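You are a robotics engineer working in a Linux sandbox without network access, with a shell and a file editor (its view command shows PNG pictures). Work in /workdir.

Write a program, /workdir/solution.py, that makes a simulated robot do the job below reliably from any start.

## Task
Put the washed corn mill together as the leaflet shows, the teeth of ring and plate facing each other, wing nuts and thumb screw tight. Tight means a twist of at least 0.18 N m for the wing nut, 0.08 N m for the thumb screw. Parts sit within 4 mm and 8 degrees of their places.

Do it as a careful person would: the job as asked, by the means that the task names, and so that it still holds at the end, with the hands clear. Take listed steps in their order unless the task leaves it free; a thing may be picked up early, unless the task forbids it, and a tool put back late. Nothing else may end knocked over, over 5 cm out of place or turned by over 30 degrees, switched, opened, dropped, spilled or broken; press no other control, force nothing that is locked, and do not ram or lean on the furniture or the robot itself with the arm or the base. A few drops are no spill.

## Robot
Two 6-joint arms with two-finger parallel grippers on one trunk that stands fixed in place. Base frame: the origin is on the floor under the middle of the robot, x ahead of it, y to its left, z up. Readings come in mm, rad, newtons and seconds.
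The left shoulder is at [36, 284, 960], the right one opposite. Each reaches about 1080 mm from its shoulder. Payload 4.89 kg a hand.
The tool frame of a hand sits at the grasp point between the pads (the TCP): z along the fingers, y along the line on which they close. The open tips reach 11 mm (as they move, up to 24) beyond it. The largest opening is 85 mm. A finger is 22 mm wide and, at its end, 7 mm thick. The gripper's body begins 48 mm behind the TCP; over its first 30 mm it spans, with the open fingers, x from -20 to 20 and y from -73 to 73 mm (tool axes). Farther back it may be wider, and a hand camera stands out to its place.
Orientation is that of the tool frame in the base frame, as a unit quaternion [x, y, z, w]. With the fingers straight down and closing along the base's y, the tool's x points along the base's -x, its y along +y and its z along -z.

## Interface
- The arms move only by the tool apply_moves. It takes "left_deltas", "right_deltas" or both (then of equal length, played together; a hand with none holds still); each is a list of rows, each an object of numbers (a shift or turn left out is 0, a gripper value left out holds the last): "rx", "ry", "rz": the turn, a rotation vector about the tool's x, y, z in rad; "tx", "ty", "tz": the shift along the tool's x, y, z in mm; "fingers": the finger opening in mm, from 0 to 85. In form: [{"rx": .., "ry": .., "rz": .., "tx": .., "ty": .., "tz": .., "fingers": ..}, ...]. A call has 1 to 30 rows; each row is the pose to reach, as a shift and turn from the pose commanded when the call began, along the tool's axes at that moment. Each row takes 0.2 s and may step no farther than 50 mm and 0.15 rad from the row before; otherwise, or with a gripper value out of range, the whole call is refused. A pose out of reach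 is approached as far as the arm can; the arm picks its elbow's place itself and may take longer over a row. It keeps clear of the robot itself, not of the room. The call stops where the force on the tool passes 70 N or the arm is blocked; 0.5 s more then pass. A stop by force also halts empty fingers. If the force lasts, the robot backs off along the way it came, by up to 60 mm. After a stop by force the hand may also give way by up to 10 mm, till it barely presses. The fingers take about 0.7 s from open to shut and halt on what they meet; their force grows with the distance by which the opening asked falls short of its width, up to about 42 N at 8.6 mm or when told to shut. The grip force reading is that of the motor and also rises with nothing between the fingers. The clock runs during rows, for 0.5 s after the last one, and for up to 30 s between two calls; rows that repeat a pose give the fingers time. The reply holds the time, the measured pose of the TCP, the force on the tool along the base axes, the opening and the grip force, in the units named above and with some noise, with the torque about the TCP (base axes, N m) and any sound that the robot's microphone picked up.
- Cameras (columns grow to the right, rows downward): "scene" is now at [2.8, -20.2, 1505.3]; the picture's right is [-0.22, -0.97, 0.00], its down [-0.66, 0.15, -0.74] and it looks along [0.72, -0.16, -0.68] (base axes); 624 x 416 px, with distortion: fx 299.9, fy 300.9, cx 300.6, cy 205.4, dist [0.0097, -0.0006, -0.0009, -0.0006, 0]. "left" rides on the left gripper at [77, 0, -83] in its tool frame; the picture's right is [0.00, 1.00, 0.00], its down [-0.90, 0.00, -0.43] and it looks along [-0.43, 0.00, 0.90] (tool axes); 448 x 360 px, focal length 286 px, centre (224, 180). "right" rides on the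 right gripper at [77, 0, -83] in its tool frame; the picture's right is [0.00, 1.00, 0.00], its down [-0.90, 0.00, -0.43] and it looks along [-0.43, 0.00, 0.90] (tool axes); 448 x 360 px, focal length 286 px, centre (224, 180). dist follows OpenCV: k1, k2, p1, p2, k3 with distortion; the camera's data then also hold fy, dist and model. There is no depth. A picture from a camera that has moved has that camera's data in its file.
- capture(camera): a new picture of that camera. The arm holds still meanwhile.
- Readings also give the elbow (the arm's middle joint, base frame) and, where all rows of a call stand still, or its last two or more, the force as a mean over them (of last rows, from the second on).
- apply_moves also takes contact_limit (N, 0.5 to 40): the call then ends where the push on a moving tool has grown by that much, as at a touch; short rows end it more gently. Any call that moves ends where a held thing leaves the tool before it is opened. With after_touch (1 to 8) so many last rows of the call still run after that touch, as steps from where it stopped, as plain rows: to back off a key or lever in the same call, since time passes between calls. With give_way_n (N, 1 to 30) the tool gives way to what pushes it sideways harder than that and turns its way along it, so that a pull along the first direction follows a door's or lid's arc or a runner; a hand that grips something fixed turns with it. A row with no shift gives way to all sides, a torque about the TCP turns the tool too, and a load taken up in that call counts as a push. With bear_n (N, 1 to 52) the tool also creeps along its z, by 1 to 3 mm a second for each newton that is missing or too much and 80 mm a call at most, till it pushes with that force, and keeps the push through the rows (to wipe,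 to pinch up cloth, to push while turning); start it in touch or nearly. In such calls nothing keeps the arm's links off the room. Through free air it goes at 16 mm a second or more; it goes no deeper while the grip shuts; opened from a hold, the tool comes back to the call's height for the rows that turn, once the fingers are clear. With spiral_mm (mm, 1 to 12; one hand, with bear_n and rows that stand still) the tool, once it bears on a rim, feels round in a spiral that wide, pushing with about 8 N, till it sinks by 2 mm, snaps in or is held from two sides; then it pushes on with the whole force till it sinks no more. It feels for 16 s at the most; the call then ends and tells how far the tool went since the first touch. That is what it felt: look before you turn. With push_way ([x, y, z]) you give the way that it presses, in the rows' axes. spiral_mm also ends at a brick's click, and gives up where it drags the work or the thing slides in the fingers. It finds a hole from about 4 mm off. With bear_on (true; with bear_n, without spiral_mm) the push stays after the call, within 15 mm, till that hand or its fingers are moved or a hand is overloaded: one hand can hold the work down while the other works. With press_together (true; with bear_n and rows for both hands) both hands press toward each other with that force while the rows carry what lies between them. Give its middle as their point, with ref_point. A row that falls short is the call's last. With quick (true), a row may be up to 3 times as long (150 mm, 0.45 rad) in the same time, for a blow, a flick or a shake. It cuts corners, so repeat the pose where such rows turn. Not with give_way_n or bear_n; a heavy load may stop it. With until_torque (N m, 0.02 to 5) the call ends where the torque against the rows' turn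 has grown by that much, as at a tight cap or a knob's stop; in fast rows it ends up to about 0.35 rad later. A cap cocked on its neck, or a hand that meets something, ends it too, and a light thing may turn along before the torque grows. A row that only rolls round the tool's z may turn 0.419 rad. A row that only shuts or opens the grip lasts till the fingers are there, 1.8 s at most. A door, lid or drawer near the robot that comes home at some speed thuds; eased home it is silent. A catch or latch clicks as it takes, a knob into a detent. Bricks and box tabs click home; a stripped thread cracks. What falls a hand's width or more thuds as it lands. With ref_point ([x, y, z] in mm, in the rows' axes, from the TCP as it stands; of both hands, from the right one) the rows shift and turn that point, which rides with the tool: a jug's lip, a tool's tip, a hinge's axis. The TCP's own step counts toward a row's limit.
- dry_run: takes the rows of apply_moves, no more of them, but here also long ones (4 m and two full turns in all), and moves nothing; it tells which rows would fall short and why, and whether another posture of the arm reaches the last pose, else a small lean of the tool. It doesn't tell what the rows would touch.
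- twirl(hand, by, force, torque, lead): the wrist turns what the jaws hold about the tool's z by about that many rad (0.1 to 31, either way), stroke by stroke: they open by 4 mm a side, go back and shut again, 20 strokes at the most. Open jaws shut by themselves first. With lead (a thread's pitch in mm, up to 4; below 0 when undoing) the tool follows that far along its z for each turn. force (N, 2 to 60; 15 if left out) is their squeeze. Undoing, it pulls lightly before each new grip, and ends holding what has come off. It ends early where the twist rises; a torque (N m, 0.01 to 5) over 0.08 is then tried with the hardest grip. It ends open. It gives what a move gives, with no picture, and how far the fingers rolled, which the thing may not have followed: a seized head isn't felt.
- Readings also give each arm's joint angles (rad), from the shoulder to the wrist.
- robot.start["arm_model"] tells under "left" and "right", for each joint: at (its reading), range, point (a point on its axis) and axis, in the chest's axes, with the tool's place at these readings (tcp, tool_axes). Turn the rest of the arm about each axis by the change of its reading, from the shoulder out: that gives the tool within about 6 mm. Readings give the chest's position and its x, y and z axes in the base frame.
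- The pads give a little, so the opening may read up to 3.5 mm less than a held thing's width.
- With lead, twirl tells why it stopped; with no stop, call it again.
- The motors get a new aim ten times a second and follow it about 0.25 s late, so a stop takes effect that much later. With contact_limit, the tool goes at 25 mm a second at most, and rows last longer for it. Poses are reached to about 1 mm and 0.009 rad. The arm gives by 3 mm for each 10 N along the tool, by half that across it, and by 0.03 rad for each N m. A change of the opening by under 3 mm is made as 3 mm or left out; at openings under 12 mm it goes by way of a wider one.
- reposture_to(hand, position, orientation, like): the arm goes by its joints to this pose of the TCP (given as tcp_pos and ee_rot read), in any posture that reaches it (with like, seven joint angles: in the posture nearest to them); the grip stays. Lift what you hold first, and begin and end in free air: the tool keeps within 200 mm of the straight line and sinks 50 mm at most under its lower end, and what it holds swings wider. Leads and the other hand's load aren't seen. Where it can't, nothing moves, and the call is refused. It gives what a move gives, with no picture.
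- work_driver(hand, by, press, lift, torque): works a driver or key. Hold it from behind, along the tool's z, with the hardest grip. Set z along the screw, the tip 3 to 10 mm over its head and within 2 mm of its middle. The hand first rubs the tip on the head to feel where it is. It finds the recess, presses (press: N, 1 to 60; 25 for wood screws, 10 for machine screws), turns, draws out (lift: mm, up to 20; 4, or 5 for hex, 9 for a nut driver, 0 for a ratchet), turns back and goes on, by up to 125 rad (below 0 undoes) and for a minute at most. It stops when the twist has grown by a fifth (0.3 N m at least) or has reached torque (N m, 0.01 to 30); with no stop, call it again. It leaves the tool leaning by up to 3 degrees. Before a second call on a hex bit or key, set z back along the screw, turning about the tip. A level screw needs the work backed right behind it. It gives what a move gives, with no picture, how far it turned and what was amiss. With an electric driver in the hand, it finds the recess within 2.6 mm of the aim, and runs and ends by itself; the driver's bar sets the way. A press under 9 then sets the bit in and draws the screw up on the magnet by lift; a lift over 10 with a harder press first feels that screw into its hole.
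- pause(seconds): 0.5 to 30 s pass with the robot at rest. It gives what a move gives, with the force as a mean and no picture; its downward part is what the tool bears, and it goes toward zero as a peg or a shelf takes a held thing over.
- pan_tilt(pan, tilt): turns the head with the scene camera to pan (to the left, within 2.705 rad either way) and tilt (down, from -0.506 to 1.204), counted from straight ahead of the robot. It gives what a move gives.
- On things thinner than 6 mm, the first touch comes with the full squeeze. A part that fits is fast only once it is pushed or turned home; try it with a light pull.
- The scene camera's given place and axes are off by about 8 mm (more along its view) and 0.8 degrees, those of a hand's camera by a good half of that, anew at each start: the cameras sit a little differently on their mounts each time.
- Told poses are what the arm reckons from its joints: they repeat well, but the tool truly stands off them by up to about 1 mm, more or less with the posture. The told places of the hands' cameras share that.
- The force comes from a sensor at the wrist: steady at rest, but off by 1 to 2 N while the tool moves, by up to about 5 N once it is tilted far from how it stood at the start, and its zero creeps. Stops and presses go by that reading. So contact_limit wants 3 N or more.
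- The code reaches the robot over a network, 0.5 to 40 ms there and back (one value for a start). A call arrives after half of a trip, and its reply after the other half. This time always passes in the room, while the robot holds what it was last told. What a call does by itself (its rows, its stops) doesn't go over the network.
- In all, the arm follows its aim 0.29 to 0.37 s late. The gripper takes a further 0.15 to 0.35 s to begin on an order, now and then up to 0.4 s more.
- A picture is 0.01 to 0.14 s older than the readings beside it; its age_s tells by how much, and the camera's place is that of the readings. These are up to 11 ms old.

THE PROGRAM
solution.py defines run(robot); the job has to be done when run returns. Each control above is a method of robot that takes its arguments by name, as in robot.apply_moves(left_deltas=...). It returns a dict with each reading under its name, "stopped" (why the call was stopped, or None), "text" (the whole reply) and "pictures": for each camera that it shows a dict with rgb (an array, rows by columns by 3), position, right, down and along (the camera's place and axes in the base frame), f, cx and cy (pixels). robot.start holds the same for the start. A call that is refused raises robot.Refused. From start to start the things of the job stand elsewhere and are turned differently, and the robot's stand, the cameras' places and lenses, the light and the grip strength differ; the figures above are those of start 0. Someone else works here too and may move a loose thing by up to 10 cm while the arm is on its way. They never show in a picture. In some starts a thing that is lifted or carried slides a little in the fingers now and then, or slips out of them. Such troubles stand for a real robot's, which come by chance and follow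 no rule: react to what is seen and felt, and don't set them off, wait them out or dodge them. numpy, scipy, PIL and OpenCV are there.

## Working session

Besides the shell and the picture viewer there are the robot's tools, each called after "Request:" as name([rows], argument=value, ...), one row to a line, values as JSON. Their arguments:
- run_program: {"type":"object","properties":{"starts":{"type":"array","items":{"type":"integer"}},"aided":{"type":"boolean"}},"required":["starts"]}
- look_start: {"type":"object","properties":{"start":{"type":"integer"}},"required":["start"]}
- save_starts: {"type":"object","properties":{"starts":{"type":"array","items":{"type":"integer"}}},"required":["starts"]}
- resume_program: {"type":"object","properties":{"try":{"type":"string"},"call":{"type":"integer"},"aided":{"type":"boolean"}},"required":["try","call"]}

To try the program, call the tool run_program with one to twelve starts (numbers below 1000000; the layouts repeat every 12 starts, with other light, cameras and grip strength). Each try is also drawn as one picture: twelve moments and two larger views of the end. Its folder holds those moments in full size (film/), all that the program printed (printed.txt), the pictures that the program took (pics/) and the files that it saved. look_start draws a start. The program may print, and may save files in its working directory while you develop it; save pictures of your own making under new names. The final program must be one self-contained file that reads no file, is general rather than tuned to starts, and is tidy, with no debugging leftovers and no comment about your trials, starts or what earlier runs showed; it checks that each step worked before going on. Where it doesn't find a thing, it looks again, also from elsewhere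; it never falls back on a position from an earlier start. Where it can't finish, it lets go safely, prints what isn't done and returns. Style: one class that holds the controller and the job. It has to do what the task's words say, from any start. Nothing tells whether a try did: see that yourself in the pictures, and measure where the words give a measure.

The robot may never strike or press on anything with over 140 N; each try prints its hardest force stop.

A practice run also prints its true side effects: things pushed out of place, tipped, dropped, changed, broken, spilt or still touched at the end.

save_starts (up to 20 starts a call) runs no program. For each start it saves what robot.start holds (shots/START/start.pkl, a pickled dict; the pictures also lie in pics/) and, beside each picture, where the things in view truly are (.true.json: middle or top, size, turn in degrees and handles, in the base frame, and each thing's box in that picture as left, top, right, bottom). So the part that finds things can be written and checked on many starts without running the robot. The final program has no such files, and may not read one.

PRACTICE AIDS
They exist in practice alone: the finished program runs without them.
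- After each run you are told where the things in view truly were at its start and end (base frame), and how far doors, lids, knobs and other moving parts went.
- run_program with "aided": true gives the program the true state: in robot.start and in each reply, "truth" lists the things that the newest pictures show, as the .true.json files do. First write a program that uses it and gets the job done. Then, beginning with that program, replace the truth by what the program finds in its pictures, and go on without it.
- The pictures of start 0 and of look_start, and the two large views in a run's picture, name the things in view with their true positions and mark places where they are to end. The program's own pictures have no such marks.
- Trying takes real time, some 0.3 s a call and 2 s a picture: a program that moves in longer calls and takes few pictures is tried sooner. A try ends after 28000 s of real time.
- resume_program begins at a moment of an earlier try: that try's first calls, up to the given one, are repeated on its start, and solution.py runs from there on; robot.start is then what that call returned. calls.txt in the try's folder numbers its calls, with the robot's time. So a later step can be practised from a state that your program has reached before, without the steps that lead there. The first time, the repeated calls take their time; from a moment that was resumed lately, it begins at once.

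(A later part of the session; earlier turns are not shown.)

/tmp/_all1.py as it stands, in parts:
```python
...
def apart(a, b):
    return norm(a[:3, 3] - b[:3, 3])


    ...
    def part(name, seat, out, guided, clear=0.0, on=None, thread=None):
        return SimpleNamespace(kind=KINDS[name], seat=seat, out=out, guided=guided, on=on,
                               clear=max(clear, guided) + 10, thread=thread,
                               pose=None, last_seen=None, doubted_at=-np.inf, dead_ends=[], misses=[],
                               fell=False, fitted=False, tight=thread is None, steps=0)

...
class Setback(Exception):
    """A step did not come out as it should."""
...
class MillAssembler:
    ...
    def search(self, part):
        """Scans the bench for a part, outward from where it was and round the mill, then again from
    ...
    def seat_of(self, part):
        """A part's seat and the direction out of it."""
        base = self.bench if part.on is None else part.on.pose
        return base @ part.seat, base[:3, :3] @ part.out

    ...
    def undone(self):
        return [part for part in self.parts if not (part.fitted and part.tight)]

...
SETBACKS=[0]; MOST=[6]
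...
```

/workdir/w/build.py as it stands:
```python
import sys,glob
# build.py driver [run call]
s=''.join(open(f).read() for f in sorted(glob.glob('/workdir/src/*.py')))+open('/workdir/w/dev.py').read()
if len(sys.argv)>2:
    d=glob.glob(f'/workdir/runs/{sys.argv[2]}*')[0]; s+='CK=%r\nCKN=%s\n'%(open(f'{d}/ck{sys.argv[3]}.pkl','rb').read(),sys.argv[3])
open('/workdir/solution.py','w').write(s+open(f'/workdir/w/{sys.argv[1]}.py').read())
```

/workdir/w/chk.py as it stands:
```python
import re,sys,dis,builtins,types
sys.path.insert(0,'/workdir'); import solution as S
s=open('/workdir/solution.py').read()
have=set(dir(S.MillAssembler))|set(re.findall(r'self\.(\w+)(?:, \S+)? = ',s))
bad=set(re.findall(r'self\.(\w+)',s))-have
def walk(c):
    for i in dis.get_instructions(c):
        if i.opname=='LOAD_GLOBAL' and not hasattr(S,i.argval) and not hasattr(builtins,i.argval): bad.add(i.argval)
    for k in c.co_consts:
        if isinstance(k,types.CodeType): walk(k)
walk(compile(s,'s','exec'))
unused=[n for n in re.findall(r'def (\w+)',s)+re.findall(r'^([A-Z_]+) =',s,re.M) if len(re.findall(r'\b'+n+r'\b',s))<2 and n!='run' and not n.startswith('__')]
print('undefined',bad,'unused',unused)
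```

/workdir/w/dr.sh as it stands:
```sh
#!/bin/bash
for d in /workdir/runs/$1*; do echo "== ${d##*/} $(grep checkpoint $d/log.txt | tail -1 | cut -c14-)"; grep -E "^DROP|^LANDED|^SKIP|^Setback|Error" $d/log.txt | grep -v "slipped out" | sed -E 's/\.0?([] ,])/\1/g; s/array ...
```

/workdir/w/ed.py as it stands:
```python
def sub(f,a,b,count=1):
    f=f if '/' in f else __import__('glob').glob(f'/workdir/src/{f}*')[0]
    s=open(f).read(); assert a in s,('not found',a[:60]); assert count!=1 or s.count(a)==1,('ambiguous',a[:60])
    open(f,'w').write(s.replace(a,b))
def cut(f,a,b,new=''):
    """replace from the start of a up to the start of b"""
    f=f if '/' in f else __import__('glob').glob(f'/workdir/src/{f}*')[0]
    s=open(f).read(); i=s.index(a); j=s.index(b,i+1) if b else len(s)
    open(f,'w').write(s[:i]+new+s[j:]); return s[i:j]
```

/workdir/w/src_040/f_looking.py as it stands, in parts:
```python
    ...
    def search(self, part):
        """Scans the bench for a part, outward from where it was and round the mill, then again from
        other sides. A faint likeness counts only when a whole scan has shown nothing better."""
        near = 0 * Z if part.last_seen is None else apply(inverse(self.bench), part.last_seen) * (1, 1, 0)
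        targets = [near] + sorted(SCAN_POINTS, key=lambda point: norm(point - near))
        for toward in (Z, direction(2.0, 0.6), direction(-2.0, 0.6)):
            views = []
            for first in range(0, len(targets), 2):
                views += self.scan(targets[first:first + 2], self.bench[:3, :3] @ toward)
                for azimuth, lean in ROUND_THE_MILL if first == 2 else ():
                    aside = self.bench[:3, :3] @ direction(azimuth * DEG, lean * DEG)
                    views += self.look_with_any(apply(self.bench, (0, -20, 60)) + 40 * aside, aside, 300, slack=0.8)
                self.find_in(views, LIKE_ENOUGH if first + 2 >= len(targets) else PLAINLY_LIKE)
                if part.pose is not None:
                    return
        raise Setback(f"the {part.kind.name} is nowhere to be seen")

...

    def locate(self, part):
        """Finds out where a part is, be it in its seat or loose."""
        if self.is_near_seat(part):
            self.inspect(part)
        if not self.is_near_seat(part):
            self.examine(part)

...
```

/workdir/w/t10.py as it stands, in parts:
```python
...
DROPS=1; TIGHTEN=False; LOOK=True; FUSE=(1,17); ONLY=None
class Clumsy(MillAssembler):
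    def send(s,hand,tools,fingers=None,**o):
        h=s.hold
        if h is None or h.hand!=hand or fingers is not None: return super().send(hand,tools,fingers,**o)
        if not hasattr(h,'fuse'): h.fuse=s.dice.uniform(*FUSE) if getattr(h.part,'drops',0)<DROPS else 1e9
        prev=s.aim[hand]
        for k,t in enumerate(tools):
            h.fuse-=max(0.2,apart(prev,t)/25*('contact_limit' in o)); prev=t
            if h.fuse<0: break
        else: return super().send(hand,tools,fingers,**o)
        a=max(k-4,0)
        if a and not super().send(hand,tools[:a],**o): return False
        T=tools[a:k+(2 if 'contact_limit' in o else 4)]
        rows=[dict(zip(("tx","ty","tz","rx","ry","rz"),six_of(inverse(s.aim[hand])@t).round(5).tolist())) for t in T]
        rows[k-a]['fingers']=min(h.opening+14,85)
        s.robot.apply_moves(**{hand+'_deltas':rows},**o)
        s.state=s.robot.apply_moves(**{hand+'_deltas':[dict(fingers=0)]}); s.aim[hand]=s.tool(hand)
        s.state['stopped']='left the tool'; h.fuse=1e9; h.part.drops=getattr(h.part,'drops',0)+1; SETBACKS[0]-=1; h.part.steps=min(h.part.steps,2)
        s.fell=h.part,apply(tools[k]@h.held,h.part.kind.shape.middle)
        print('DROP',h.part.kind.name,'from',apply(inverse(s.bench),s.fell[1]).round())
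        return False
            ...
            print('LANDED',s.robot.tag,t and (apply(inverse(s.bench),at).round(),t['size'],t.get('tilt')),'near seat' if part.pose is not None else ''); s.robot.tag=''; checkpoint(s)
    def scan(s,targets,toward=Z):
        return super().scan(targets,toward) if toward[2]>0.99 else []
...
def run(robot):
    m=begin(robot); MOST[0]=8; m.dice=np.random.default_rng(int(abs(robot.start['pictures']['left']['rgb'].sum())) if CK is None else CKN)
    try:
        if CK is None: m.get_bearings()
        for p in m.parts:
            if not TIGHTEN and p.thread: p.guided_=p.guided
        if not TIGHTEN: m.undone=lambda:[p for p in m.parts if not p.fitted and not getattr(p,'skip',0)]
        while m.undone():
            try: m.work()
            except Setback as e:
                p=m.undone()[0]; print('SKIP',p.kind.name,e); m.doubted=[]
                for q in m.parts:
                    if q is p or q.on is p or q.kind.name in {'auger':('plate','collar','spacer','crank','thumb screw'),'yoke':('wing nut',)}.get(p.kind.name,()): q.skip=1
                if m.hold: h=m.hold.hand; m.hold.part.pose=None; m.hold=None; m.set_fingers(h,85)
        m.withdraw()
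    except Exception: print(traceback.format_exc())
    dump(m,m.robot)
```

```bash
cd /workdir && w/dr.sh 041 | cut -c1-420
```

```text
== 041_start132  1226 clock 3021.1 cpu 476 pic 209 MB 314

auger [0 69 150] ->68[-49 160 14] [188 31 32] 117 near seat !plate seems to have been moved. !wing nut seems to have been moved. !lid seems to have been moved. !wing nut seems to have been moved. 
plate [10 190 30] ->233[10 189 27] [18 58 58] 105 near seat 
collar [-181 -130 53] ->286[-183 -104 17] [16 21 22] 88  !fingers did not close well on the wing nut. 
wing nut [-161 100 98] ->415[-164 78 7] [34 15 21] 87  !wing nut has turned in the fingers. 
wing nut [-178 59 72] ->630[-93 126 6] [34 15 21] 90  
spacer [0 -145 150] ->706[94 -254 5] [12 26 27] 90 near seat 
crank [-198 148 434] ->769[-180 268 16] [78 26 137] 94  !lid seems to have been moved. 
hopper [-104 -472 56] ->1045[-96 -482 37] [96 96 76] 0 near seat 
lid [-81 161 132] ->1107[-72 162 16] [100 98 35] 0  
cup [-92 21 54] ->1170[-101 -1 16] [60 57 35] 0 near seat 
== 041_start133  2807 clock 7370.1 cpu 1485 pic 272 MB 360

auger [-1 2 149] ->76[-0 -50 149] [188 31 32] 1 near seat 
ring [0 71 154] ->108[-9 79 41] [7 58 58] 29 near seat !hopper seems to have been moved. !crank seems to have been moved. 
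plate [-70 160 125] ->200[-129 92 9] [18 58 58] 90  !cup seems to have been moved. !hopper seems to have been moved. !crank seems to have been moved. 
collar [-90 -16 182] ->334[-108 -28 10] [16 21 22] 90 near seat 
yoke [-0 101 184] ->408[-24 198 18] [53 128 37] 180 near seat 
wing nut [51 105 173] ->577[73 124 7] [34 15 21] 90 near seat 
wing nut [-52 58 156] !wing nut has slid too far in the fingers. ->770[-138 -170 7] [34 15 21] 90 near seat 
spacer [-135 197 61] ->907[-126 215 13] [12 26 27] 162  
lid [-151 -144 79] ->970[-139 -155 22] [100 98 35] 6  
crank [-1 -200 104] ->1001[35 -178 20] [78 26 137] 82 near seat 
thumb screw [-141 -293 59] ->1156[-153 -294 6] [24 13 29] 104  
hopper [-55 -132 241] ->1343[-401 245 -709] [96 96 76] 61 near seat !hopper cannot be made out. !hopper cannot be made out. !hopper cannot be made out. !hopper is nowhere to be seen. !hopper cannot be made out. !hopper is nowhere to be seen. !hopper cannot be made out. !hopper is nowhere to be seen. SKIP hopper  SKIP cup  
== 041_start134  1278 clock 3192.3 cpu 497 pic 202 MB 299

auger [-0 -1 150] ->77[1 -48 149] [188 31 32] 2 near seat 
ring [-165 22 76] ->105[-101 -7 3] [7 58 58] 90  !spacer seems to have been moved. 
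plate [0 63 148] ->200[-8 20 26] [18 58 58] 90 near seat !crank seems to have been moved. 
yoke [-7 204 65] ->305[-4 204 18] [53 128 37] 0  
wing nut [-110 290 5] ->370[-115 285 7] [34 15 21] 90 near seat 
wing nut [54 -192 76] ->528[27 -126 10] [34 15 21] 75  
lid [9 250 26] !wing nut seems to have been moved. ->572[8 250 17] [100 98 35] 0 near seat !fingers did not close well on the wing nut. !fingers did not close well on the wing nut. !fingers did not close well on the wing nut. !fingers did not close well on the wing nut. 
crank [-21 -220 114] ->875[-91 -154 13] [78 26 137] 89 near seat 
thumb screw [-147 49 84] ->973[-145 78 6] [24 13 29] 104  
hopper [-3 -46 255] ->1125[-133 -348 31] [96 96 76] 62 near seat 
cup [-154 170 62] ->1245[-144 178 17] [60 57 35] 0  
== 041_start135  2450 clock 7395.9 cpu 1922 pic 201 MB 344

auger [-148 127 104] ->87[-161 95 22] [188 31 32] 88  !plate seems to have been moved. 
ring [-79 159 98] ->186[-84 155 29] [7 58 58] 8  
plate [-166 210 36] ->247[-155 219 9] [18 58 58] 90  
collar [-238 169 42] ->335[-689 439 -732] [16 21 22] 90  !collar is nowhere to be seen. !collar is nowhere to be seen. !collar is nowhere to be seen. !collar is nowhere to be seen. !collar is nowhere to be seen. !collar cannot be made out. !collar is nowhere to be seen. !collar is nowhere to be seen. SKIP collar  
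wing nut [-174 -86 237] ->858[-163 -193 7] [34 15 21] 89  !wing nut seems to have been moved. 
wing nut [-162 -76 53] ->1024[-156 -59 7] [34 15 21] 90  
spacer [0 -150 149] ->1185[221 -122 8] [12 26 27] 100 near seat !spacer is nowhere to be seen. !spacer is nowhere to be seen. !spacer is nowhere to be seen. !spacer is nowhere to be seen. !spacer is nowhere to be seen. !spacer is nowhere to be seen. !spacer is nowhere to be seen. !spacer is nowhere to be seen. SKIP spacer  !collar seems to have been moved. !collar is nowhere to be seen. 
crank [-24 -367 110] ->2024[-50 -266 25] [78 26 137] 88  !collar seems to have been moved. !collar cannot be made out. !spacer is nowhere to be seen. !there is no way to take hold of the crank. !there is no way to take hold of the crank. !there is no way to take hold of the crank. !there is no way to take hold of the crank. !there is no way to take hold of the crank. !there is no way to take hold of the crank. !there
lid [-0 -45 269] ->2379[-1 -46 262] [100 98 35] 0 near seat 
cup [-48 154 80] ->2411[-40 159 17] [60 57 35] 0  
== 041_start136  1588 clock 3716.0 cpu 637 pic 190 MB 330
!auger seems to have been moved. 
auger [-21 132 158] ->79[-27 139 17] [188 31 32] 13 near seat 
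ring [-118 81 132] ->171[-111 110 3] [7 58 58] 90  !collar seems to have been moved. 
plate [-152 -106 71] ->249[-138 -92 9] [18 58 58] 90  !wing nut seems to have been moved. 
collar [-26 120 74] ->320[-16 147 10] [16 21 22] 54  
wing nut [-120 -90 9] ->409[-121 -90 7] [34 15 21] 90 near seat 
wing nut [-99 59 173] ->569[-106 132 7] [34 15 21] 90 near seat 
crank [0 -189 105] ->838[-4 -151 75] [78 26 137] 36 near seat !thumb screw seems to have been moved. 
thumb screw [-75 -152 140] ->967[-58 -146 6] [24 13 29] 104 near seat 
hopper [-0 -45 209] ->1170[0 -45 214] [96 96 76] 0 near seat 
lid [0 -45 297] ->1200[-1 -45 262] [100 98 35] 0 near seat !hopper is nowhere to be seen. !hopper is nowhere to be seen. !hopper is nowhere to be seen. !hopper is nowhere to be seen. !hopper is nowhere to be seen. !hopper is nowhere to be seen. !hopper is nowhere to be seen. !hopper is nowhere to be seen. SKIP hopper  SKIP cup  
== 041_start142  1201 clock 2874.7 cpu 387 pic 176 MB 300

auger [-184 247 65] ->65[-197 239 23] [188 31 32] 40  
ring [-53 154 158] ->133[-56 153 28] [7 58 58] 66  !hopper seems to have been moved. 
plate [-109 -31 121] ->208[-125 -36 8] [18 58 58] 90  
collar [-0 40 149] ->277[-0 34 147] [16 21 22] 2 near seat 
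yoke [-49 161 137] ->311[-51 160 17] [53 128 37] 0  
wing nut [-96 161 130] ->399[-48 109 6] [34 15 21] 90  
wing nut [-154 -28 44] ->574[-136 -24 6] [34 15 21] 90  
spacer [-126 -291 62] ->695[-185 -316 13] [12 26 27] 90  
lid [-65 -195 46] ->753[-60 -189 16] [100 98 35] 0  
crank [-30 -232 118] ->781[-60 -186 12] [78 26 137] 89 near seat 
thumb screw [-132 290 28] ->927[-144 296 5] [24 13 29] 104  
cup [-113 20 55] ->1155[-105 29 16] [60 57 35] 0  
```

```bash
cd /workdir
cat w/seg.sh; grep -n "#####" runs/041_start132/log.txt | tr '\n' ' '; awk '/LANDED drop630/,/##### spacer/' runs/041_start132/log.txt | cut -c1-200 | head -70
```

```text
#!/bin/bash
# seg.sh 030_73 from_ck to_ck [pattern] [width]
awk -v a=$2 -v b=$3 '/== checkpoint/{c=$3; if(c>=a&&c<b) printf "[%s] ",c" p"$9; next} c>=a&&c<b' /workdir/runs/${1%_*}_start${1#*_}/log.txt | grep -E "${4:-.}" | grep -v "changed by as much\|absent" | sed -E 's/([0-9]\.[0-9][0-9])[0-9]+/\1/g; s/\.([] ])/\1/g; s/-0([] ])/0\1/g' | cut -c1-${5:-170}
17:##### auger 42:##### plate 50:##### wing nut 77:##### lid 98:##### ring 154:##### collar 182:##### yoke 198:##### wing nut 369:##### spacer 429:##### crank 469:##### thumb screw 531:##### hopper 589:##### cup LANDED drop630 wing nut (array([-93., 126., 6.]), [34.0, 15.0, 21.0], 90) 
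== checkpoint 637 clock 1534.3 cpu 244 pic 104 MB 276
found wing nut [0.48] at [-92.2 126.7 5.9] up [0.22 0.97 0.07] err [0.7 0.7 -0.5]
 tumbled 0.54 0.54 1
examined wing nut 2 0.54 at [-92.7 125.7 7.2] up [0.37 0.93 -0.02] err [0.3 -0.2 0.7]
 plan l 5.6 w34 ox-8 d4.5 | lean46 az44 s1 c3.7 | lean45 az179 s1 c5.4
 pre-grasp 0.51 0.47 [-0.14 0.23 0.03] [-0.05 -0.01 -0.58] at [-92.7 125.9 8.] up [0.37 0.93 -0.02] err [0.2 -0.1 1.6]
[652] apply_moves stopped in row 12 (left hand): the force on the tool changed by as much as was asked; the commanded pose now lies on the row's line, as far along as the tool got
 touch down 4.1 [3.5 -0.5 3.8]
 at grasp [-2.9 -0.03 3.02 0. -0. -0.] [3.5 -0.5 3.8]
 closed 34 33.6 20.1 [3.4 -0.8 3.9]
 lifted 33.6 [2.7 -0.2 2.8] [0.27 -0.02 -0.22]
 in hand 0.58 0.58 [-0.49 -0.14 -0.33] [0.69 -0.07 -0.29] at [-55.9 100.8 181.] up [-0.01 0. 1.] err [-1.9 -0.2 0.6]
 in hand 0.59 0.59 [0. 0. -0.] [-0. 0. -0.] at [-56. 58.6 167.4] up [-0.01 0. 1.] err [-2. -0.4 -0.1]
 drift [-0.07 -0.72 -0.15] clearance 0
[662] apply_moves stopped in row 10 (left hand): the force on the tool changed by as much as was asked; the commanded pose now lies on the row's line, as far along as the tool got
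 pushed [0. 0.] gap 11.7 skew 0.0 [-0.32 0.02 -0.] [-0.1 -2.8 -2.8]
 in hand 0.56 0.56 [0. 0. 0.] [-0. -0. -0.] at [-52.8 57.8 158.9] up [-0. -0. 1.] err [-1.8 -0.2 0.5]
 drift [-0.03 -0.86 -0.08] clearance 0
[667] apply_moves stopped in row 8 (left hand): the force on the tool changed by as much as was asked; the commanded pose now lies on the row's line, as far along as the tool got
 pushed [0. 0.] gap 9.9 skew 0.0 [0.43 1.76 -0.] [-1.4 1.5 -4.6]
Setback: the wing nut slipped out of the fingers.
== checkpoint 670 clock 1594.0 cpu 252 pic 110 MB 276
 inspect 2 0.6 0.6 mill 0.55 [0.01 -0.26 7.11] [0.15 -0.06 0.] at [-52.2 58.3 151.6] up [-0. -0. 1.] err [-0.3 0.3 0.2]
== checkpoint 675 clock 1603.0 cpu 254 pic 112 MB 276
 inspect 2 0.61 0.61 mill 0.53 [-0.15 -0.24 0.86] [-0.69 0.24 -0.] at [52.1 58.5 145.4] up [0. -0.01 1.] err [0. 0.4 -0.1]
##### spacer
```

```bash
cd /workdir && w/seg.sh 041_136 1160 1300 | head -50; echo; w/seg.sh 041_132 745 800 | head -30
```

```text
[1170 p181] LANDED drop1170 hopper (array([0., -45., 214]), [96.0, 96.0, 76.0], 0) near seat
[1177 p181]  inspect 2 0.56 0.56 mill 0.54 [0.25 -0.1 0.61] [-0.05 -0.06 0] at [0.2 -45.1 214.8] up [0 0 1] err [0.5 -0.3 1.2]
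##### lid
[1181 p183]  tumbled 0.42 0.42 0
examined lid 2 0.42 at [-10.2 289.3 17.9] up [0 0.01 1] err [-0.5 -0.5 1.3]
 plan l 0.9 w23 ox0 d11.0 | lean0 az-91 s1 c6.0 | lean0 az134 s1 c6.0
 pre-grasp 0.56 0.5 [0.08 0.39 0.19] [-0.08 0 0.01] at [-9.9 289.5 18.7] up [0 0.01 1] err [-0.5 -0.1 2]
 at grasp [-0.09 0.06 0.1 0 0 0] [-0.1 0.6 -0.5]
 closed 23.6 23.7 30.8 [0.8 0.4 0.1]
 lifted 23.7 [0.7 0.2 -1.5] [-0.08 0.12 -0.01]
DROP lid from [0 -45 297]
Setback: the lid slipped out of the fingers.
[1200 p186] LANDED drop1200 lid (array([-1., -45., 262]), [100.0, 98.0, 35.0], 0) near seat
[1207 p186]  inspect 2 0.49 0.49 mill 0.51 [-1.77 0.36 -0.4] [-0.26 -0.58 0] at [-1.6 -44.5 262.5] up [0 -0.01 1] err [-0.2 -0.2 0.9]
[1211 p188]  inspect 2 0.18 0.18 mill 0.52 [-4.31 3.17 7.44] [0.24 4.98 0] at [-2.1 -44.4 221.5] up [-0.06 0.07 1] err [-1.7 -1.5 7.9]
found hopper [0 0] 
found hopper [] 
found hopper [] 
found hopper [] 
found hopper [] 
found hopper [] 
found hopper [] 
found hopper [] 
found hopper [] 
found hopper [] 
found hopper [] 
found hopper [] 
found hopper [] 
Setback: the hopper is nowhere to be seen.
[1261 p190] found hopper [] 
found hopper [0.02 0.01 0 0 0] 
found hopper [0.02 0.01 0 0 0] 
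found hopper [0.01 0 0 0 0] 
found hopper [0.01 0 0 0 0] 
found hopper [] 
found hopper [] 
found hopper [] 
found hopper [] 
found hopper [] 
found hopper [] 
found hopper [] 
found hopper [] 
Setback: the hopper is nowhere to be seen.

[769 p132] LANDED drop769 crank (array([-180., 268., 16]), [78.0, 26.0, 137.0], 94) 
[776 p132]  no route [0.12 1.26 0.32 1.66 1.94 2.44] [-0.27 1.24 0.41 1.54 0.95 1.47] [True, True]
 tumbled 0.57 0.57 0
examined spacer 2 0.57 at [100.8 -281 5.3] up [0.03 0 1] err [0.5 -0.1 -0.1]
 chain 1 r 9.1 w27 ox-8 d2.5 | lean50 az-107 s1 c1.9 | lean39 az-90 s1 c2.2 [0, 1]
 pre-grasp 0.57 0.48 [-0.05 -0.27 -0.22] [-0.06 0.04 -0.42] at [100.7 -281.3 6.3] up [0.03 0 1] err [0.4 -0.4 0.9]
 at grasp [0.14 -0.05 -0.26 0 0 0] [-1.8 0 1.1]
 closed 27.2 26.8 20.8 [-1.5 -0.1 1.2]
 lifted 26.8 [-1.4 0.3 0.2] [-0.15 -0.24 -0.1]
 in hand 0.51 0.51 [-0.41 0.12 -0.28] [0.29 -0.08 0.41] at [-43.3 -165.5 163.6] up [-0.25 -0.97 0] err [-0.5 -0.4 1.2]
 in hand 0.52 0.52 [-0.02 -0.2 0.02] [0.53 -0.11 0.55] at [-0.6 -165.9 149] up [-0.25 -0.97 0] err [0.2 0.1 0.6]
 drift [-0.13 0.16 0.36] clearance 0
 pushed [0 0] gap 0.4 skew 0.1 [-0.22 0 0.01] [-1.6 -1.6 0.2]
```

```bash
cd /workdir && w/seg.sh 041_132 700 769 | head -40; w/seg.sh 041_132 795 900 'chain|plan|Setback|route' | head -30
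```

```text
[706 p119] LANDED drop706 spacer (array([94., -254., 5]), [12.0, 26.0, 27.0], 90) near seat
[715 p119]  inspect 2 0.2 0.2 mill 0.62 [-3.14 -1.41 -5.67] [-2.49 0 -3.09] at [-3.1 -112.6 143.8] up [1 0.05 0.04] err [-97.3 141.4 138.4]
found spacer [0.57] at [94.7 -253.8 4.9] up [0.04 -0.02 1] err [0.4 0.1 -0.5]
 no route [0.09 1.02 0.8 2.05 1.78 2.26] [-0.17 1.15 0.53 1.69 1.16 -2.61] [True, True]
 tumbled 0.6 0.6 1
examined spacer 2 0.6 at [94.3 -253.2 5.1] up [-0.01 0 1] err [0 0.7 -0.3]
[728 p123]  inspect 2 0.64 0.64 mill 0.59 [-0.04 -0.18 7.07] [0.42 -0.23 0] at [-52.3 58.3 151.6] up [0 -0.01 1] err [-0.4 0.4 0.1]
[733 p125]  tumbled 0.62 0.62 0
examined spacer 2 0.62 at [93.8 -253.4 5.1] up [-0.1 0 0.99] err [-0.5 0.5 -0.3]
 push right 1 [-0.02 -30 0] [0.2 -0.46 -0.87]
[744 p127]  tumbled 0.56 0.56 0
examined spacer 2 0.56 at [100.2 -281.3 6] up [-0.01 -0.02 1] err [-0.1 -0.4 0.6]
 tumbled 0.24 0.24 0
examined crank 2 0.24 at [45.4 -328.9 89.8] up [0 0.02 1] err [0.1 0.1 0.4]
 chain 17 r 5.0 w26 ox2 d7.0 | lean12 az-150 s1 c5.8 | lean73 az-168 s-1 c4.7 [0, 100]
 pre-grasp 0.7 0.33 [-0.03 -0.38 -0.19] [0.01 0 -0.37] at [45.2 -329.2 89.6] up [0 0.02 1] err [-0.1 -0.3 0.2]
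 at grasp [-0.45 0.19 -0.33 0 0 0] [-0.7 -0.6 0.6]
 closed 26 25.6 20.9 [0.3 -0.4 0.7]
 lifted 25.6 [-0.3 -0.2 -1.8] [0.04 -0.09 0.01]
[765] apply_moves heard: thud, thud
DROP crank from [-198 148 434]
Setback: the crank slipped out of the fingers.
 chain 1 r 1.0 w23 ox0 d11.0 | lean10 az-90 s1 c6.0 | lean9 az179 s1 c6.0 [0, 2]
 chain 2 r 12.5 w24 ox0 d4.5 | lean9 az3 s1 c3.5 | lean80 az-179 s-1 c6.0 >> r 3.9 w26 ox-4 d7.0 | lean33 az89 s1 c6.0 | lean54 az-90 s1 c5.5 [0, 2, 1]
 plan r 3.9 w26 ox-4 d7.0 | lean33 az89 s1 c6.0 | lean54 az-90 s1 c5.5
 chain 7 r 5.1 w23 ox0 d2.5 | lean0 az35 s1 c3.4 | lean1 az119 s1 c3.1 >> r 7.2 w23 ox-9 d4.5 | lean63 az-60 s1 c2.2 | lean40 az-178 s1 c5.0 [0, 3, 1]
```

```bash
cd /workdir && export OMP_NUM_THREADS=1 && python - <<'E'
import sys; sys.path.insert(0,'w')
from ed import *
sub('f_','''    def locate(self, part):
        """Finds out where a part is, be it in its seat or loose."""
''','''    def is_covered(self, part):
        """Whether a fitted part bears the one that belongs on it, and so cannot have left its seat."""
        return part.fitted and any(top.on is part and top.pose is not None
                                   and apart(top.pose, self.seat_of(top)[0]) < top.kind.shape.radius
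                                   for top in self.parts)

    def locate(self, part):
        """Finds out where a part is, be it in its seat or loose."""
        if self.is_covered(part):
            return
''')
sub('f_','''        other sides. A faint likeness counts only when a whole scan has shown nothing better."""''','''        other sides. A faint likeness counts only when a whole scan has shown nothing better. If all
        fails, the part's seat is the next place to look at."""''')
sub('f_','''        raise Setback(f"the {part.kind.name} is nowhere to be seen")''','''        if part is self.undone()[0]:
            part.pose = self.seat_of(part)[0]
        raise Setback(f"the {part.kind.name} is nowhere to be seen")''')
E
grep -n "def apart" -A4 src/*.py; grep -n "fell" src/*.py; ls runs/041_start136/ck12*
```

```text
src/a_geometry.py:91:def apart(a, b):
src/a_geometry.py-92-    return norm(a[:3, 3] - b[:3, 3])
src/a_geometry.py-93-
src/a_geometry.py-94-
src/a_geometry.py-95-def frame(z, y, origin=(0, 0, 0)):
src/b_models.py:246:                               fell=False, fitted=False, tight=thread is None, steps=0)
src/e_motion.py:193:        """For each tool pose: how bad it would be if the load fell from there."""
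src/f_looking.py:346:        if part.fell:
src/f_looking.py:354:        part.pose = where if shown > (0.66 if part.fell else 0.6) * usual else None
src/h_handling.py:20:        self.hold, part.fell, part.last_seen = None, True, apply(part.pose, part.kind.shape.middle)
src/h_handling.py:125:        part.fell = part.fitted = False
src/i_threads.py:32:        """Rolls the tool round its fingers. Gives the angle by which it fell short."""
runs/041_start136/ck1200.pkl
runs/041_start136/ck1207.pkl
runs/041_start136/ck1211.pkl
runs/041_start136/ck122.pkl
runs/041_start136/ck1261.pkl
```

```bash
cd /workdir; python w/build.py t4 041_start136 1200 && python w/chk.py
```

```text
undefined set() unused ['true_world']
```

Request:
resume_program(try="041_start136", call=1200, aided=true)

```text
start 136: the program ran to its end; ended at 2832 s after 35 calls; force stops 0; side effects: none; picture: runs/042_start136/film.png
truly, at the start (base frame, mm): feed auger middle [351.0, 564.0, 764.0], turned -49.0 degrees; grinding ring middle [517.0, 435.0, 777.0], turned -45.0 degrees; grinding plate middle [639.0, 337.0, 759.0], turned -50.0 degrees; brass collar middle [548.0, 528.0, 751.0], turned -11.0 degrees; yoke middle [611.0, 724.0, 758.0], turned 85.0 degrees; nylon spacer middle [865.0, 213.0, 753.0], turned 70.0 degrees; crank middle [943.0, 365.0, 830.0], turned -45.0 degrees; hopper middle [841.0, 491.0, 778.0], turned -54.0 degrees; wooden hopper lid middle [760.0, 364.0, 757.0], turned -89.0 degrees; small enamel cup middle [488.0, 587.0, 757.0], turned -35.0 degrees; wing nut middle [647.0, 419.0, 747.0], turned -52.0 degrees; wing nut middle [578.0, 359.0, 755.0], turned -96.0 degrees; thumb screw middle [794.0, 122.0, 746.0], turned -51.0 degrees
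truly, at the end (base frame, mm): feed auger middle [713.0, 531.0, 889.0], turned -45.0 degrees; grinding ring middle [676.0, 568.0, 889.0], turned -45.0 degrees; grinding plate middle [666.0, 578.0, 888.0], turned -45.0 degrees; brass collar middle [654.0, 591.0, 888.0], turned 134.0 degrees; yoke middle [629.0, 616.0, 884.0], turned -45.0 degrees; nylon spacer middle [757.0, 487.0, 889.0], turned 135.0 degrees; crank middle [789.0, 454.0, 845.0], turned -45.0 degrees; hopper middle [710.0, 534.0, 954.0], turned 35.0 degrees; wooden hopper lid middle [709.0, 533.0, 1002.0], turned -16.0 degrees; small enamel cup middle [664.0, 581.0, 769.0], turned 136.0 degrees; wing nut middle [601.0, 570.0, 886.0], turned 138.0 degrees; wing nut middle [674.0, 644.0, 886.0], turned 8.0 degrees; thumb screw middle [769.0, 475.0, 919.0], turned 136.0 degrees
```

```bash
cd /workdir && python - <<'E'
s=open('w/t10.py').read()
s=s.replace("h.fuse=s.dice.uniform(*FUSE) if getattr(h.part,'drops',0)<DROPS else 1e9","h.fuse=s.dice.uniform(0.3*h.part.guided,h.part.clear+12) if getattr(h.part,'drops',0)<DROPS and h.part is s.undone()[0] else -1")
s=s.replace("""            h.fuse-=max(0.2,apart(prev,t)/25*('contact_limit' in o)); prev=t
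            if h.fuse<0: break""","""            if h.fuse>0 and apart(t@h.held,s.seat_of(h.part)[0])<h.fuse: break""")
s=s.replace("h.fuse=1e9; h.part.drops","h.fuse=-1; h.part.drops")
s=s.replace("if not p.fitted and not getattr","if not (p.fitted and p.tight) and not getattr")
s=s.replace("    def scan(s,","""    def search(s,part):
        try: super().search(part)
        except Setback: SETBACKS[0]+=4; raise
    def scan(s,""")
open('w/t13.py','w').write(s)
E
python w/build.py t13 && python w/chk.py
```

```text
undefined {'CKN'} unused ['assemble', 'true_world']
```

Request:
run_program(starts=[137,138,139,140,141,143], aided=true)

```text
start 137: the program ran to its end; ended at 4460 s after 1803 calls; force stops 0; side effects: cm hopper on the floor; picture: runs/043_start137/film.png
truly, at the start (base frame, mm): feed auger middle [676.0, 135.0, 764.0], turned -90.0 degrees; grinding ring middle [673.0, -9.0, 777.0], turned -90.0 degrees; grinding plate middle [995.0, -241.0, 749.0], turned 51.0 degrees; brass collar middle [626.0, 25.0, 751.0], turned -15.0 degrees; yoke middle [893.0, 220.0, 758.0], turned 59.0 degrees; nylon spacer middle [981.0, -335.0, 753.0], turned 22.0 degrees; crank middle [925.0, -359.0, 830.0], turned -90.0 degrees; hopper middle [767.0, -426.0, 778.0], turned -166.0 degrees; wooden hopper lid middle [766.0, -220.0, 757.0], turned 71.0 degrees; small enamel cup middle [795.0, 105.0, 757.0], turned 13.0 degrees; wing nut middle [619.0, -139.0, 747.0], turned -90.0 degrees; wing nut middle [628.0, -300.0, 747.0], turned 44.0 degrees; thumb screw middle [679.0, -94.0, 757.0], turned 29.0 degrees
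truly, at the end (base frame, mm): grinding ring middle [880.0, -27.0, 889.0], turned -90.0 degrees; grinding plate middle [880.0, -13.0, 889.0], turned -90.0 degrees; brass collar middle [880.0, 5.0, 888.0], turned -90.0 degrees; yoke middle [880.0, 41.0, 884.0], turned -90.0 degrees; nylon spacer middle [880.0, -142.0, 889.0], turned 90.0 degrees; crank middle [880.0, -187.0, 845.0], turned -89.0 degrees; hopper middle [266.0, -236.0, 38.0], turned -125.0 degrees; wooden hopper lid middle [767.0, -222.0, 757.0], turned 71.0 degrees; small enamel cup middle [881.0, -11.0, 769.0], turned -46.0 degrees; wing nut middle [932.0, 28.0, 886.0], turned 100.0 degrees; wing nut middle [828.0, 28.0, 886.0], turned 111.0 degrees; thumb screw middle [880.0, -159.0, 919.0], turned -89.0 degrees

start 138: the program ran to its end; ended at 3643 s after 1578 calls; force stops 0; side effects: none; picture: runs/043_start138/film.png
truly, at the start (base frame, mm): feed auger middle [828.0, 288.0, 756.0], turned 178.0 degrees; grinding ring middle [673.0, -9.0, 777.0], turned -90.0 degrees; grinding plate middle [881.0, 90.0, 749.0], turned -90.0 degrees; brass collar middle [751.0, 90.0, 751.0], turned 23.0 degrees; yoke middle [846.0, 174.0, 758.0], turned 84.0 degrees; nylon spacer middle [863.0, -343.0, 753.0], turned -106.0 degrees; crank middle [925.0, -359.0, 830.0], turned -90.0 degrees; hopper middle [753.0, -394.0, 778.0], turned -2.0 degrees; wooden hopper lid middle [925.0, -211.0, 757.0], turned 25.0 degrees; small enamel cup middle [780.0, 13.0, 757.0], turned -81.0 degrees; wing nut middle [981.0, -355.0, 747.0], turned 63.0 degrees; wing nut middle [846.0, -427.0, 747.0], turned 43.0 degrees; thumb screw middle [772.0, -253.0, 746.0], turned -61.0 degrees
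truly, at the end (base frame, mm): feed auger middle [880.0, -79.0, 889.0], turned -90.0 degrees; grinding ring middle [880.0, -27.0, 889.0], turned -90.0 degrees; grinding plate middle [880.0, -13.0, 888.0], turned -90.0 degrees; brass collar middle [880.0, 5.0, 888.0], turned 90.0 degrees; yoke middle [881.0, 41.0, 884.0], turned -90.0 degrees; nylon spacer middle [880.0, -141.0, 889.0], turned -90.0 degrees; crank middle [880.0, -187.0, 845.0], turned -91.0 degrees; hopper middle [880.0, -76.0, 954.0], turned 161.0 degrees; wooden hopper lid middle [881.0, -76.0, 1002.0], turned -85.0 degrees; small enamel cup middle [881.0, -9.0, 769.0], turned -69.0 degrees; wing nut middle [932.0, 28.0, 886.0], turned 72.0 degrees; wing nut middle [828.0, 28.0, 886.0], turned -130.0 degrees; thumb screw middle [880.0, -158.0, 919.0], turned 66.0 degrees

start 139: the program ran to its end; ended at 3850 s after 1515 calls; force stops 0; side effects: none; picture: runs/043_start139/film.png
truly, at the start (base frame, mm): feed auger middle [676.0, 135.0, 764.0], turned -90.0 degrees; grinding ring middle [673.0, -9.0, 777.0], turned -90.0 degrees; grinding plate middle [673.0, -123.0, 760.0], turned -100.0 degrees; brass collar middle [782.0, -153.0, 751.0], turned -129.0 degrees; yoke middle [933.0, 167.0, 758.0], turned -149.0 degrees; nylon spacer middle [671.0, -309.0, 761.0], turned -79.0 degrees; crank middle [925.0, -359.0, 830.0], turned -90.0 degrees; hopper middle [785.0, -491.0, 778.0], turned 164.0 degrees; wooden hopper lid middle [925.0, -213.0, 757.0], turned 147.0 degrees; small enamel cup middle [771.0, 128.0, 757.0], turned 158.0 degrees; wing nut middle [794.0, 29.0, 747.0], turned 90.0 degrees; wing nut middle [670.0, -415.0, 747.0], turned 152.0 degrees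; thumb screw middle [677.0, -261.0, 754.0], turned -161.0 degrees
truly, at the end (base frame, mm): grinding ring middle [880.0, -27.0, 889.0], turned -90.0 degrees; grinding plate middle [880.0, -12.0, 888.0], turned -90.0 degrees; brass collar middle [880.0, 5.0, 888.0], turned -90.0 degrees; yoke middle [881.0, 41.0, 884.0], turned -90.0 degrees; crank middle [880.0, -187.0, 845.0], turned -90.0 degrees; hopper middle [880.0, -75.0, 954.0], turned 163.0 degrees; wooden hopper lid middle [880.0, -75.0, 1002.0], turned 117.0 degrees; small enamel cup middle [881.0, -10.0, 769.0], turned -169.0 degrees; wing nut middle [828.0, 28.0, 886.0], turned 52.0 degrees; wing nut middle [932.0, 28.0, 886.0], turned 156.0 degrees

start 140: the program ran to its end; ended at 5105 s after 1792 calls; force stops 0; side effects: none; picture: runs/043_start140/film.png
truly, at the start (base frame, mm): feed auger middle [676.0, 135.0, 764.0], turned -90.0 degrees; grinding ring middle [673.0, -9.0, 777.0], turned -90.0 degrees; grinding plate middle [766.0, -55.0, 749.0], turned -7.0 degrees; brass collar middle [724.0, 23.0, 751.0], turned 89.0 degrees; yoke middle [1028.0, 43.0, 758.0], turned 71.0 degrees; nylon spacer middle [680.0, -313.0, 761.0], turned -66.0 degrees; crank middle [925.0, -359.0, 830.0], turned -90.0 degrees; hopper middle [716.0, -456.0, 778.0], turned -3.0 degrees; wooden hopper lid middle [845.0, -211.0, 757.0], turned 92.0 degrees; small enamel cup middle [760.0, 142.0, 757.0], turned 3.0 degrees; wing nut middle [750.0, -374.0, 747.0], turned 8.0 degrees; wing nut middle [674.0, -231.0, 755.0], turned -86.0 degrees; thumb screw middle [735.0, -243.0, 746.0], turned -166.0 degrees
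truly, at the end (base frame, mm): grinding ring middle [880.0, -27.0, 889.0], turned -90.0 degrees; grinding plate middle [880.0, -11.0, 889.0], turned -90.0 degrees; brass collar middle [1022.0, -47.0, 750.0], turned -95.0 degrees; yoke middle [881.0, 42.0, 884.0], turned -90.0 degrees; crank middle [880.0, -186.0, 845.0], turned -90.0 degrees; hopper middle [716.0, -456.0, 778.0], turned -3.0 degrees; wooden hopper lid middle [870.0, 266.0, 757.0], turned 41.0 degrees; small enamel cup middle [880.0, -9.0, 769.0], turned 32.0 degrees; wing nut middle [932.0, 28.0, 886.0], turned 121.0 degrees; wing nut middle [828.0, 28.0, 886.0], turned 113.0 degrees; thumb screw middle [735.0, -243.0, 746.0], turned -166.0 degrees

start 141: the program ran to its end; ended at 3342 s after 1383 calls; force stops 0; side effects: none; picture: runs/043_start141/film.png
truly, at the start (base frame, mm): feed auger middle [676.0, 35.0, 764.0], turned -90.0 degrees; grinding ring middle [673.0, -109.0, 777.0], turned -90.0 degrees; grinding plate middle [800.0, -22.0, 768.0], turned 54.0 degrees; brass collar middle [621.0, -200.0, 751.0], turned -15.0 degrees; yoke middle [814.0, 131.0, 758.0], turned -100.0 degrees; nylon spacer middle [880.0, -313.0, 753.0], turned 74.0 degrees; crank middle [925.0, -459.0, 830.0], turned -90.0 degrees; hopper middle [649.0, -548.0, 778.0], turned 140.0 degrees; wooden hopper lid middle [756.0, -333.0, 758.0], turned -143.0 degrees; small enamel cup middle [808.0, 44.0, 757.0], turned -1.0 degrees; wing nut middle [888.0, -381.0, 747.0], turned -152.0 degrees; wing nut middle [803.0, -200.0, 749.0], turned 47.0 degrees; thumb screw middle [814.0, -546.0, 746.0], turned -56.0 degrees
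truly, at the end (base frame, mm): grinding ring middle [880.0, -126.0, 889.0], turned -90.0 degrees; grinding plate middle [880.0, -112.0, 888.0], turned -90.0 degrees; brass collar middle [880.0, -95.0, 888.0], turned 90.0 degrees; yoke middle [881.0, -58.0, 884.0], turned -90.0 degrees; nylon spacer middle [880.0, -241.0, 889.0], turned 90.0 degrees; crank middle [880.0, -287.0, 845.0], turned -90.0 degrees; hopper middle [880.0, -175.0, 954.0], turned -97.0 degrees; wooden hopper lid middle [879.0, -176.0, 1002.0], turned -170.0 degrees; small enamel cup middle [880.0, -109.0, 769.0], turned -65.0 degrees; wing nut middle [932.0, -72.0, 886.0], turned 2.0 degrees; wing nut middle [828.0, -72.0, 886.0], turned 90.0 degrees; thumb screw middle [880.0, -258.0, 919.0], turned -94.0 degrees

start 143: the program ran to its end; ended at 5348 s after 2024 calls; force stops 0; side effects: cm hopper on the floor; picture: runs/043_start143/film.png
truly, at the start (base frame, mm): feed auger middle [739.0, -54.0, 757.0], turned -178.0 degrees; grinding ring middle [673.0, -109.0, 777.0], turned -90.0 degrees; grinding plate middle [1019.0, -293.0, 749.0], turned -37.0 degrees; brass collar middle [781.0, -132.0, 751.0], turned 76.0 degrees; yoke middle [889.0, 20.0, 758.0], turned 81.0 degrees; nylon spacer middle [744.0, -167.0, 753.0], turned 79.0 degrees; crank middle [925.0, -459.0, 830.0], turned -90.0 degrees; hopper middle [672.0, -531.0, 778.0], turned 169.0 degrees; wooden hopper lid middle [897.0, -303.0, 757.0], turned -86.0 degrees; small enamel cup middle [736.0, 129.0, 757.0], turned 19.0 degrees; wing nut middle [731.0, -222.0, 747.0], turned 29.0 degrees; wing nut middle [799.0, -271.0, 747.0], turned 70.0 degrees; thumb screw middle [754.0, -389.0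, 746.0], turned 55.0 degrees
truly, at the end (base frame, mm): feed auger middle [880.0, -179.0, 889.0], turned -90.0 degrees; grinding ring middle [880.0, -126.0, 889.0], turned -90.0 degrees; grinding plate middle [880.0, -112.0, 889.0], turned -90.0 degrees; brass collar middle [880.0, -95.0, 888.0], turned -90.0 degrees; yoke middle [881.0, -59.0, 884.0], turned -90.0 degrees; nylon spacer middle [880.0, -241.0, 889.0], turned 90.0 degrees; crank middle [880.0, -287.0, 845.0], turned -90.0 degrees; hopper middle [713.0, 420.0, 31.0], turned -166.0 degrees; wooden hopper lid middle [890.0, 99.0, 757.0], turned -118.0 degrees; small enamel cup middle [881.0, -109.0, 769.0], turned 6.0 degrees; wing nut middle [932.0, -72.0, 886.0], turned 97.0 degrees; wing nut middle [828.0, -72.0, 886.0], turned 43.0 degrees; thumb screw middle [880.0, -258.0, 919.0], turned -89.0 degrees
```

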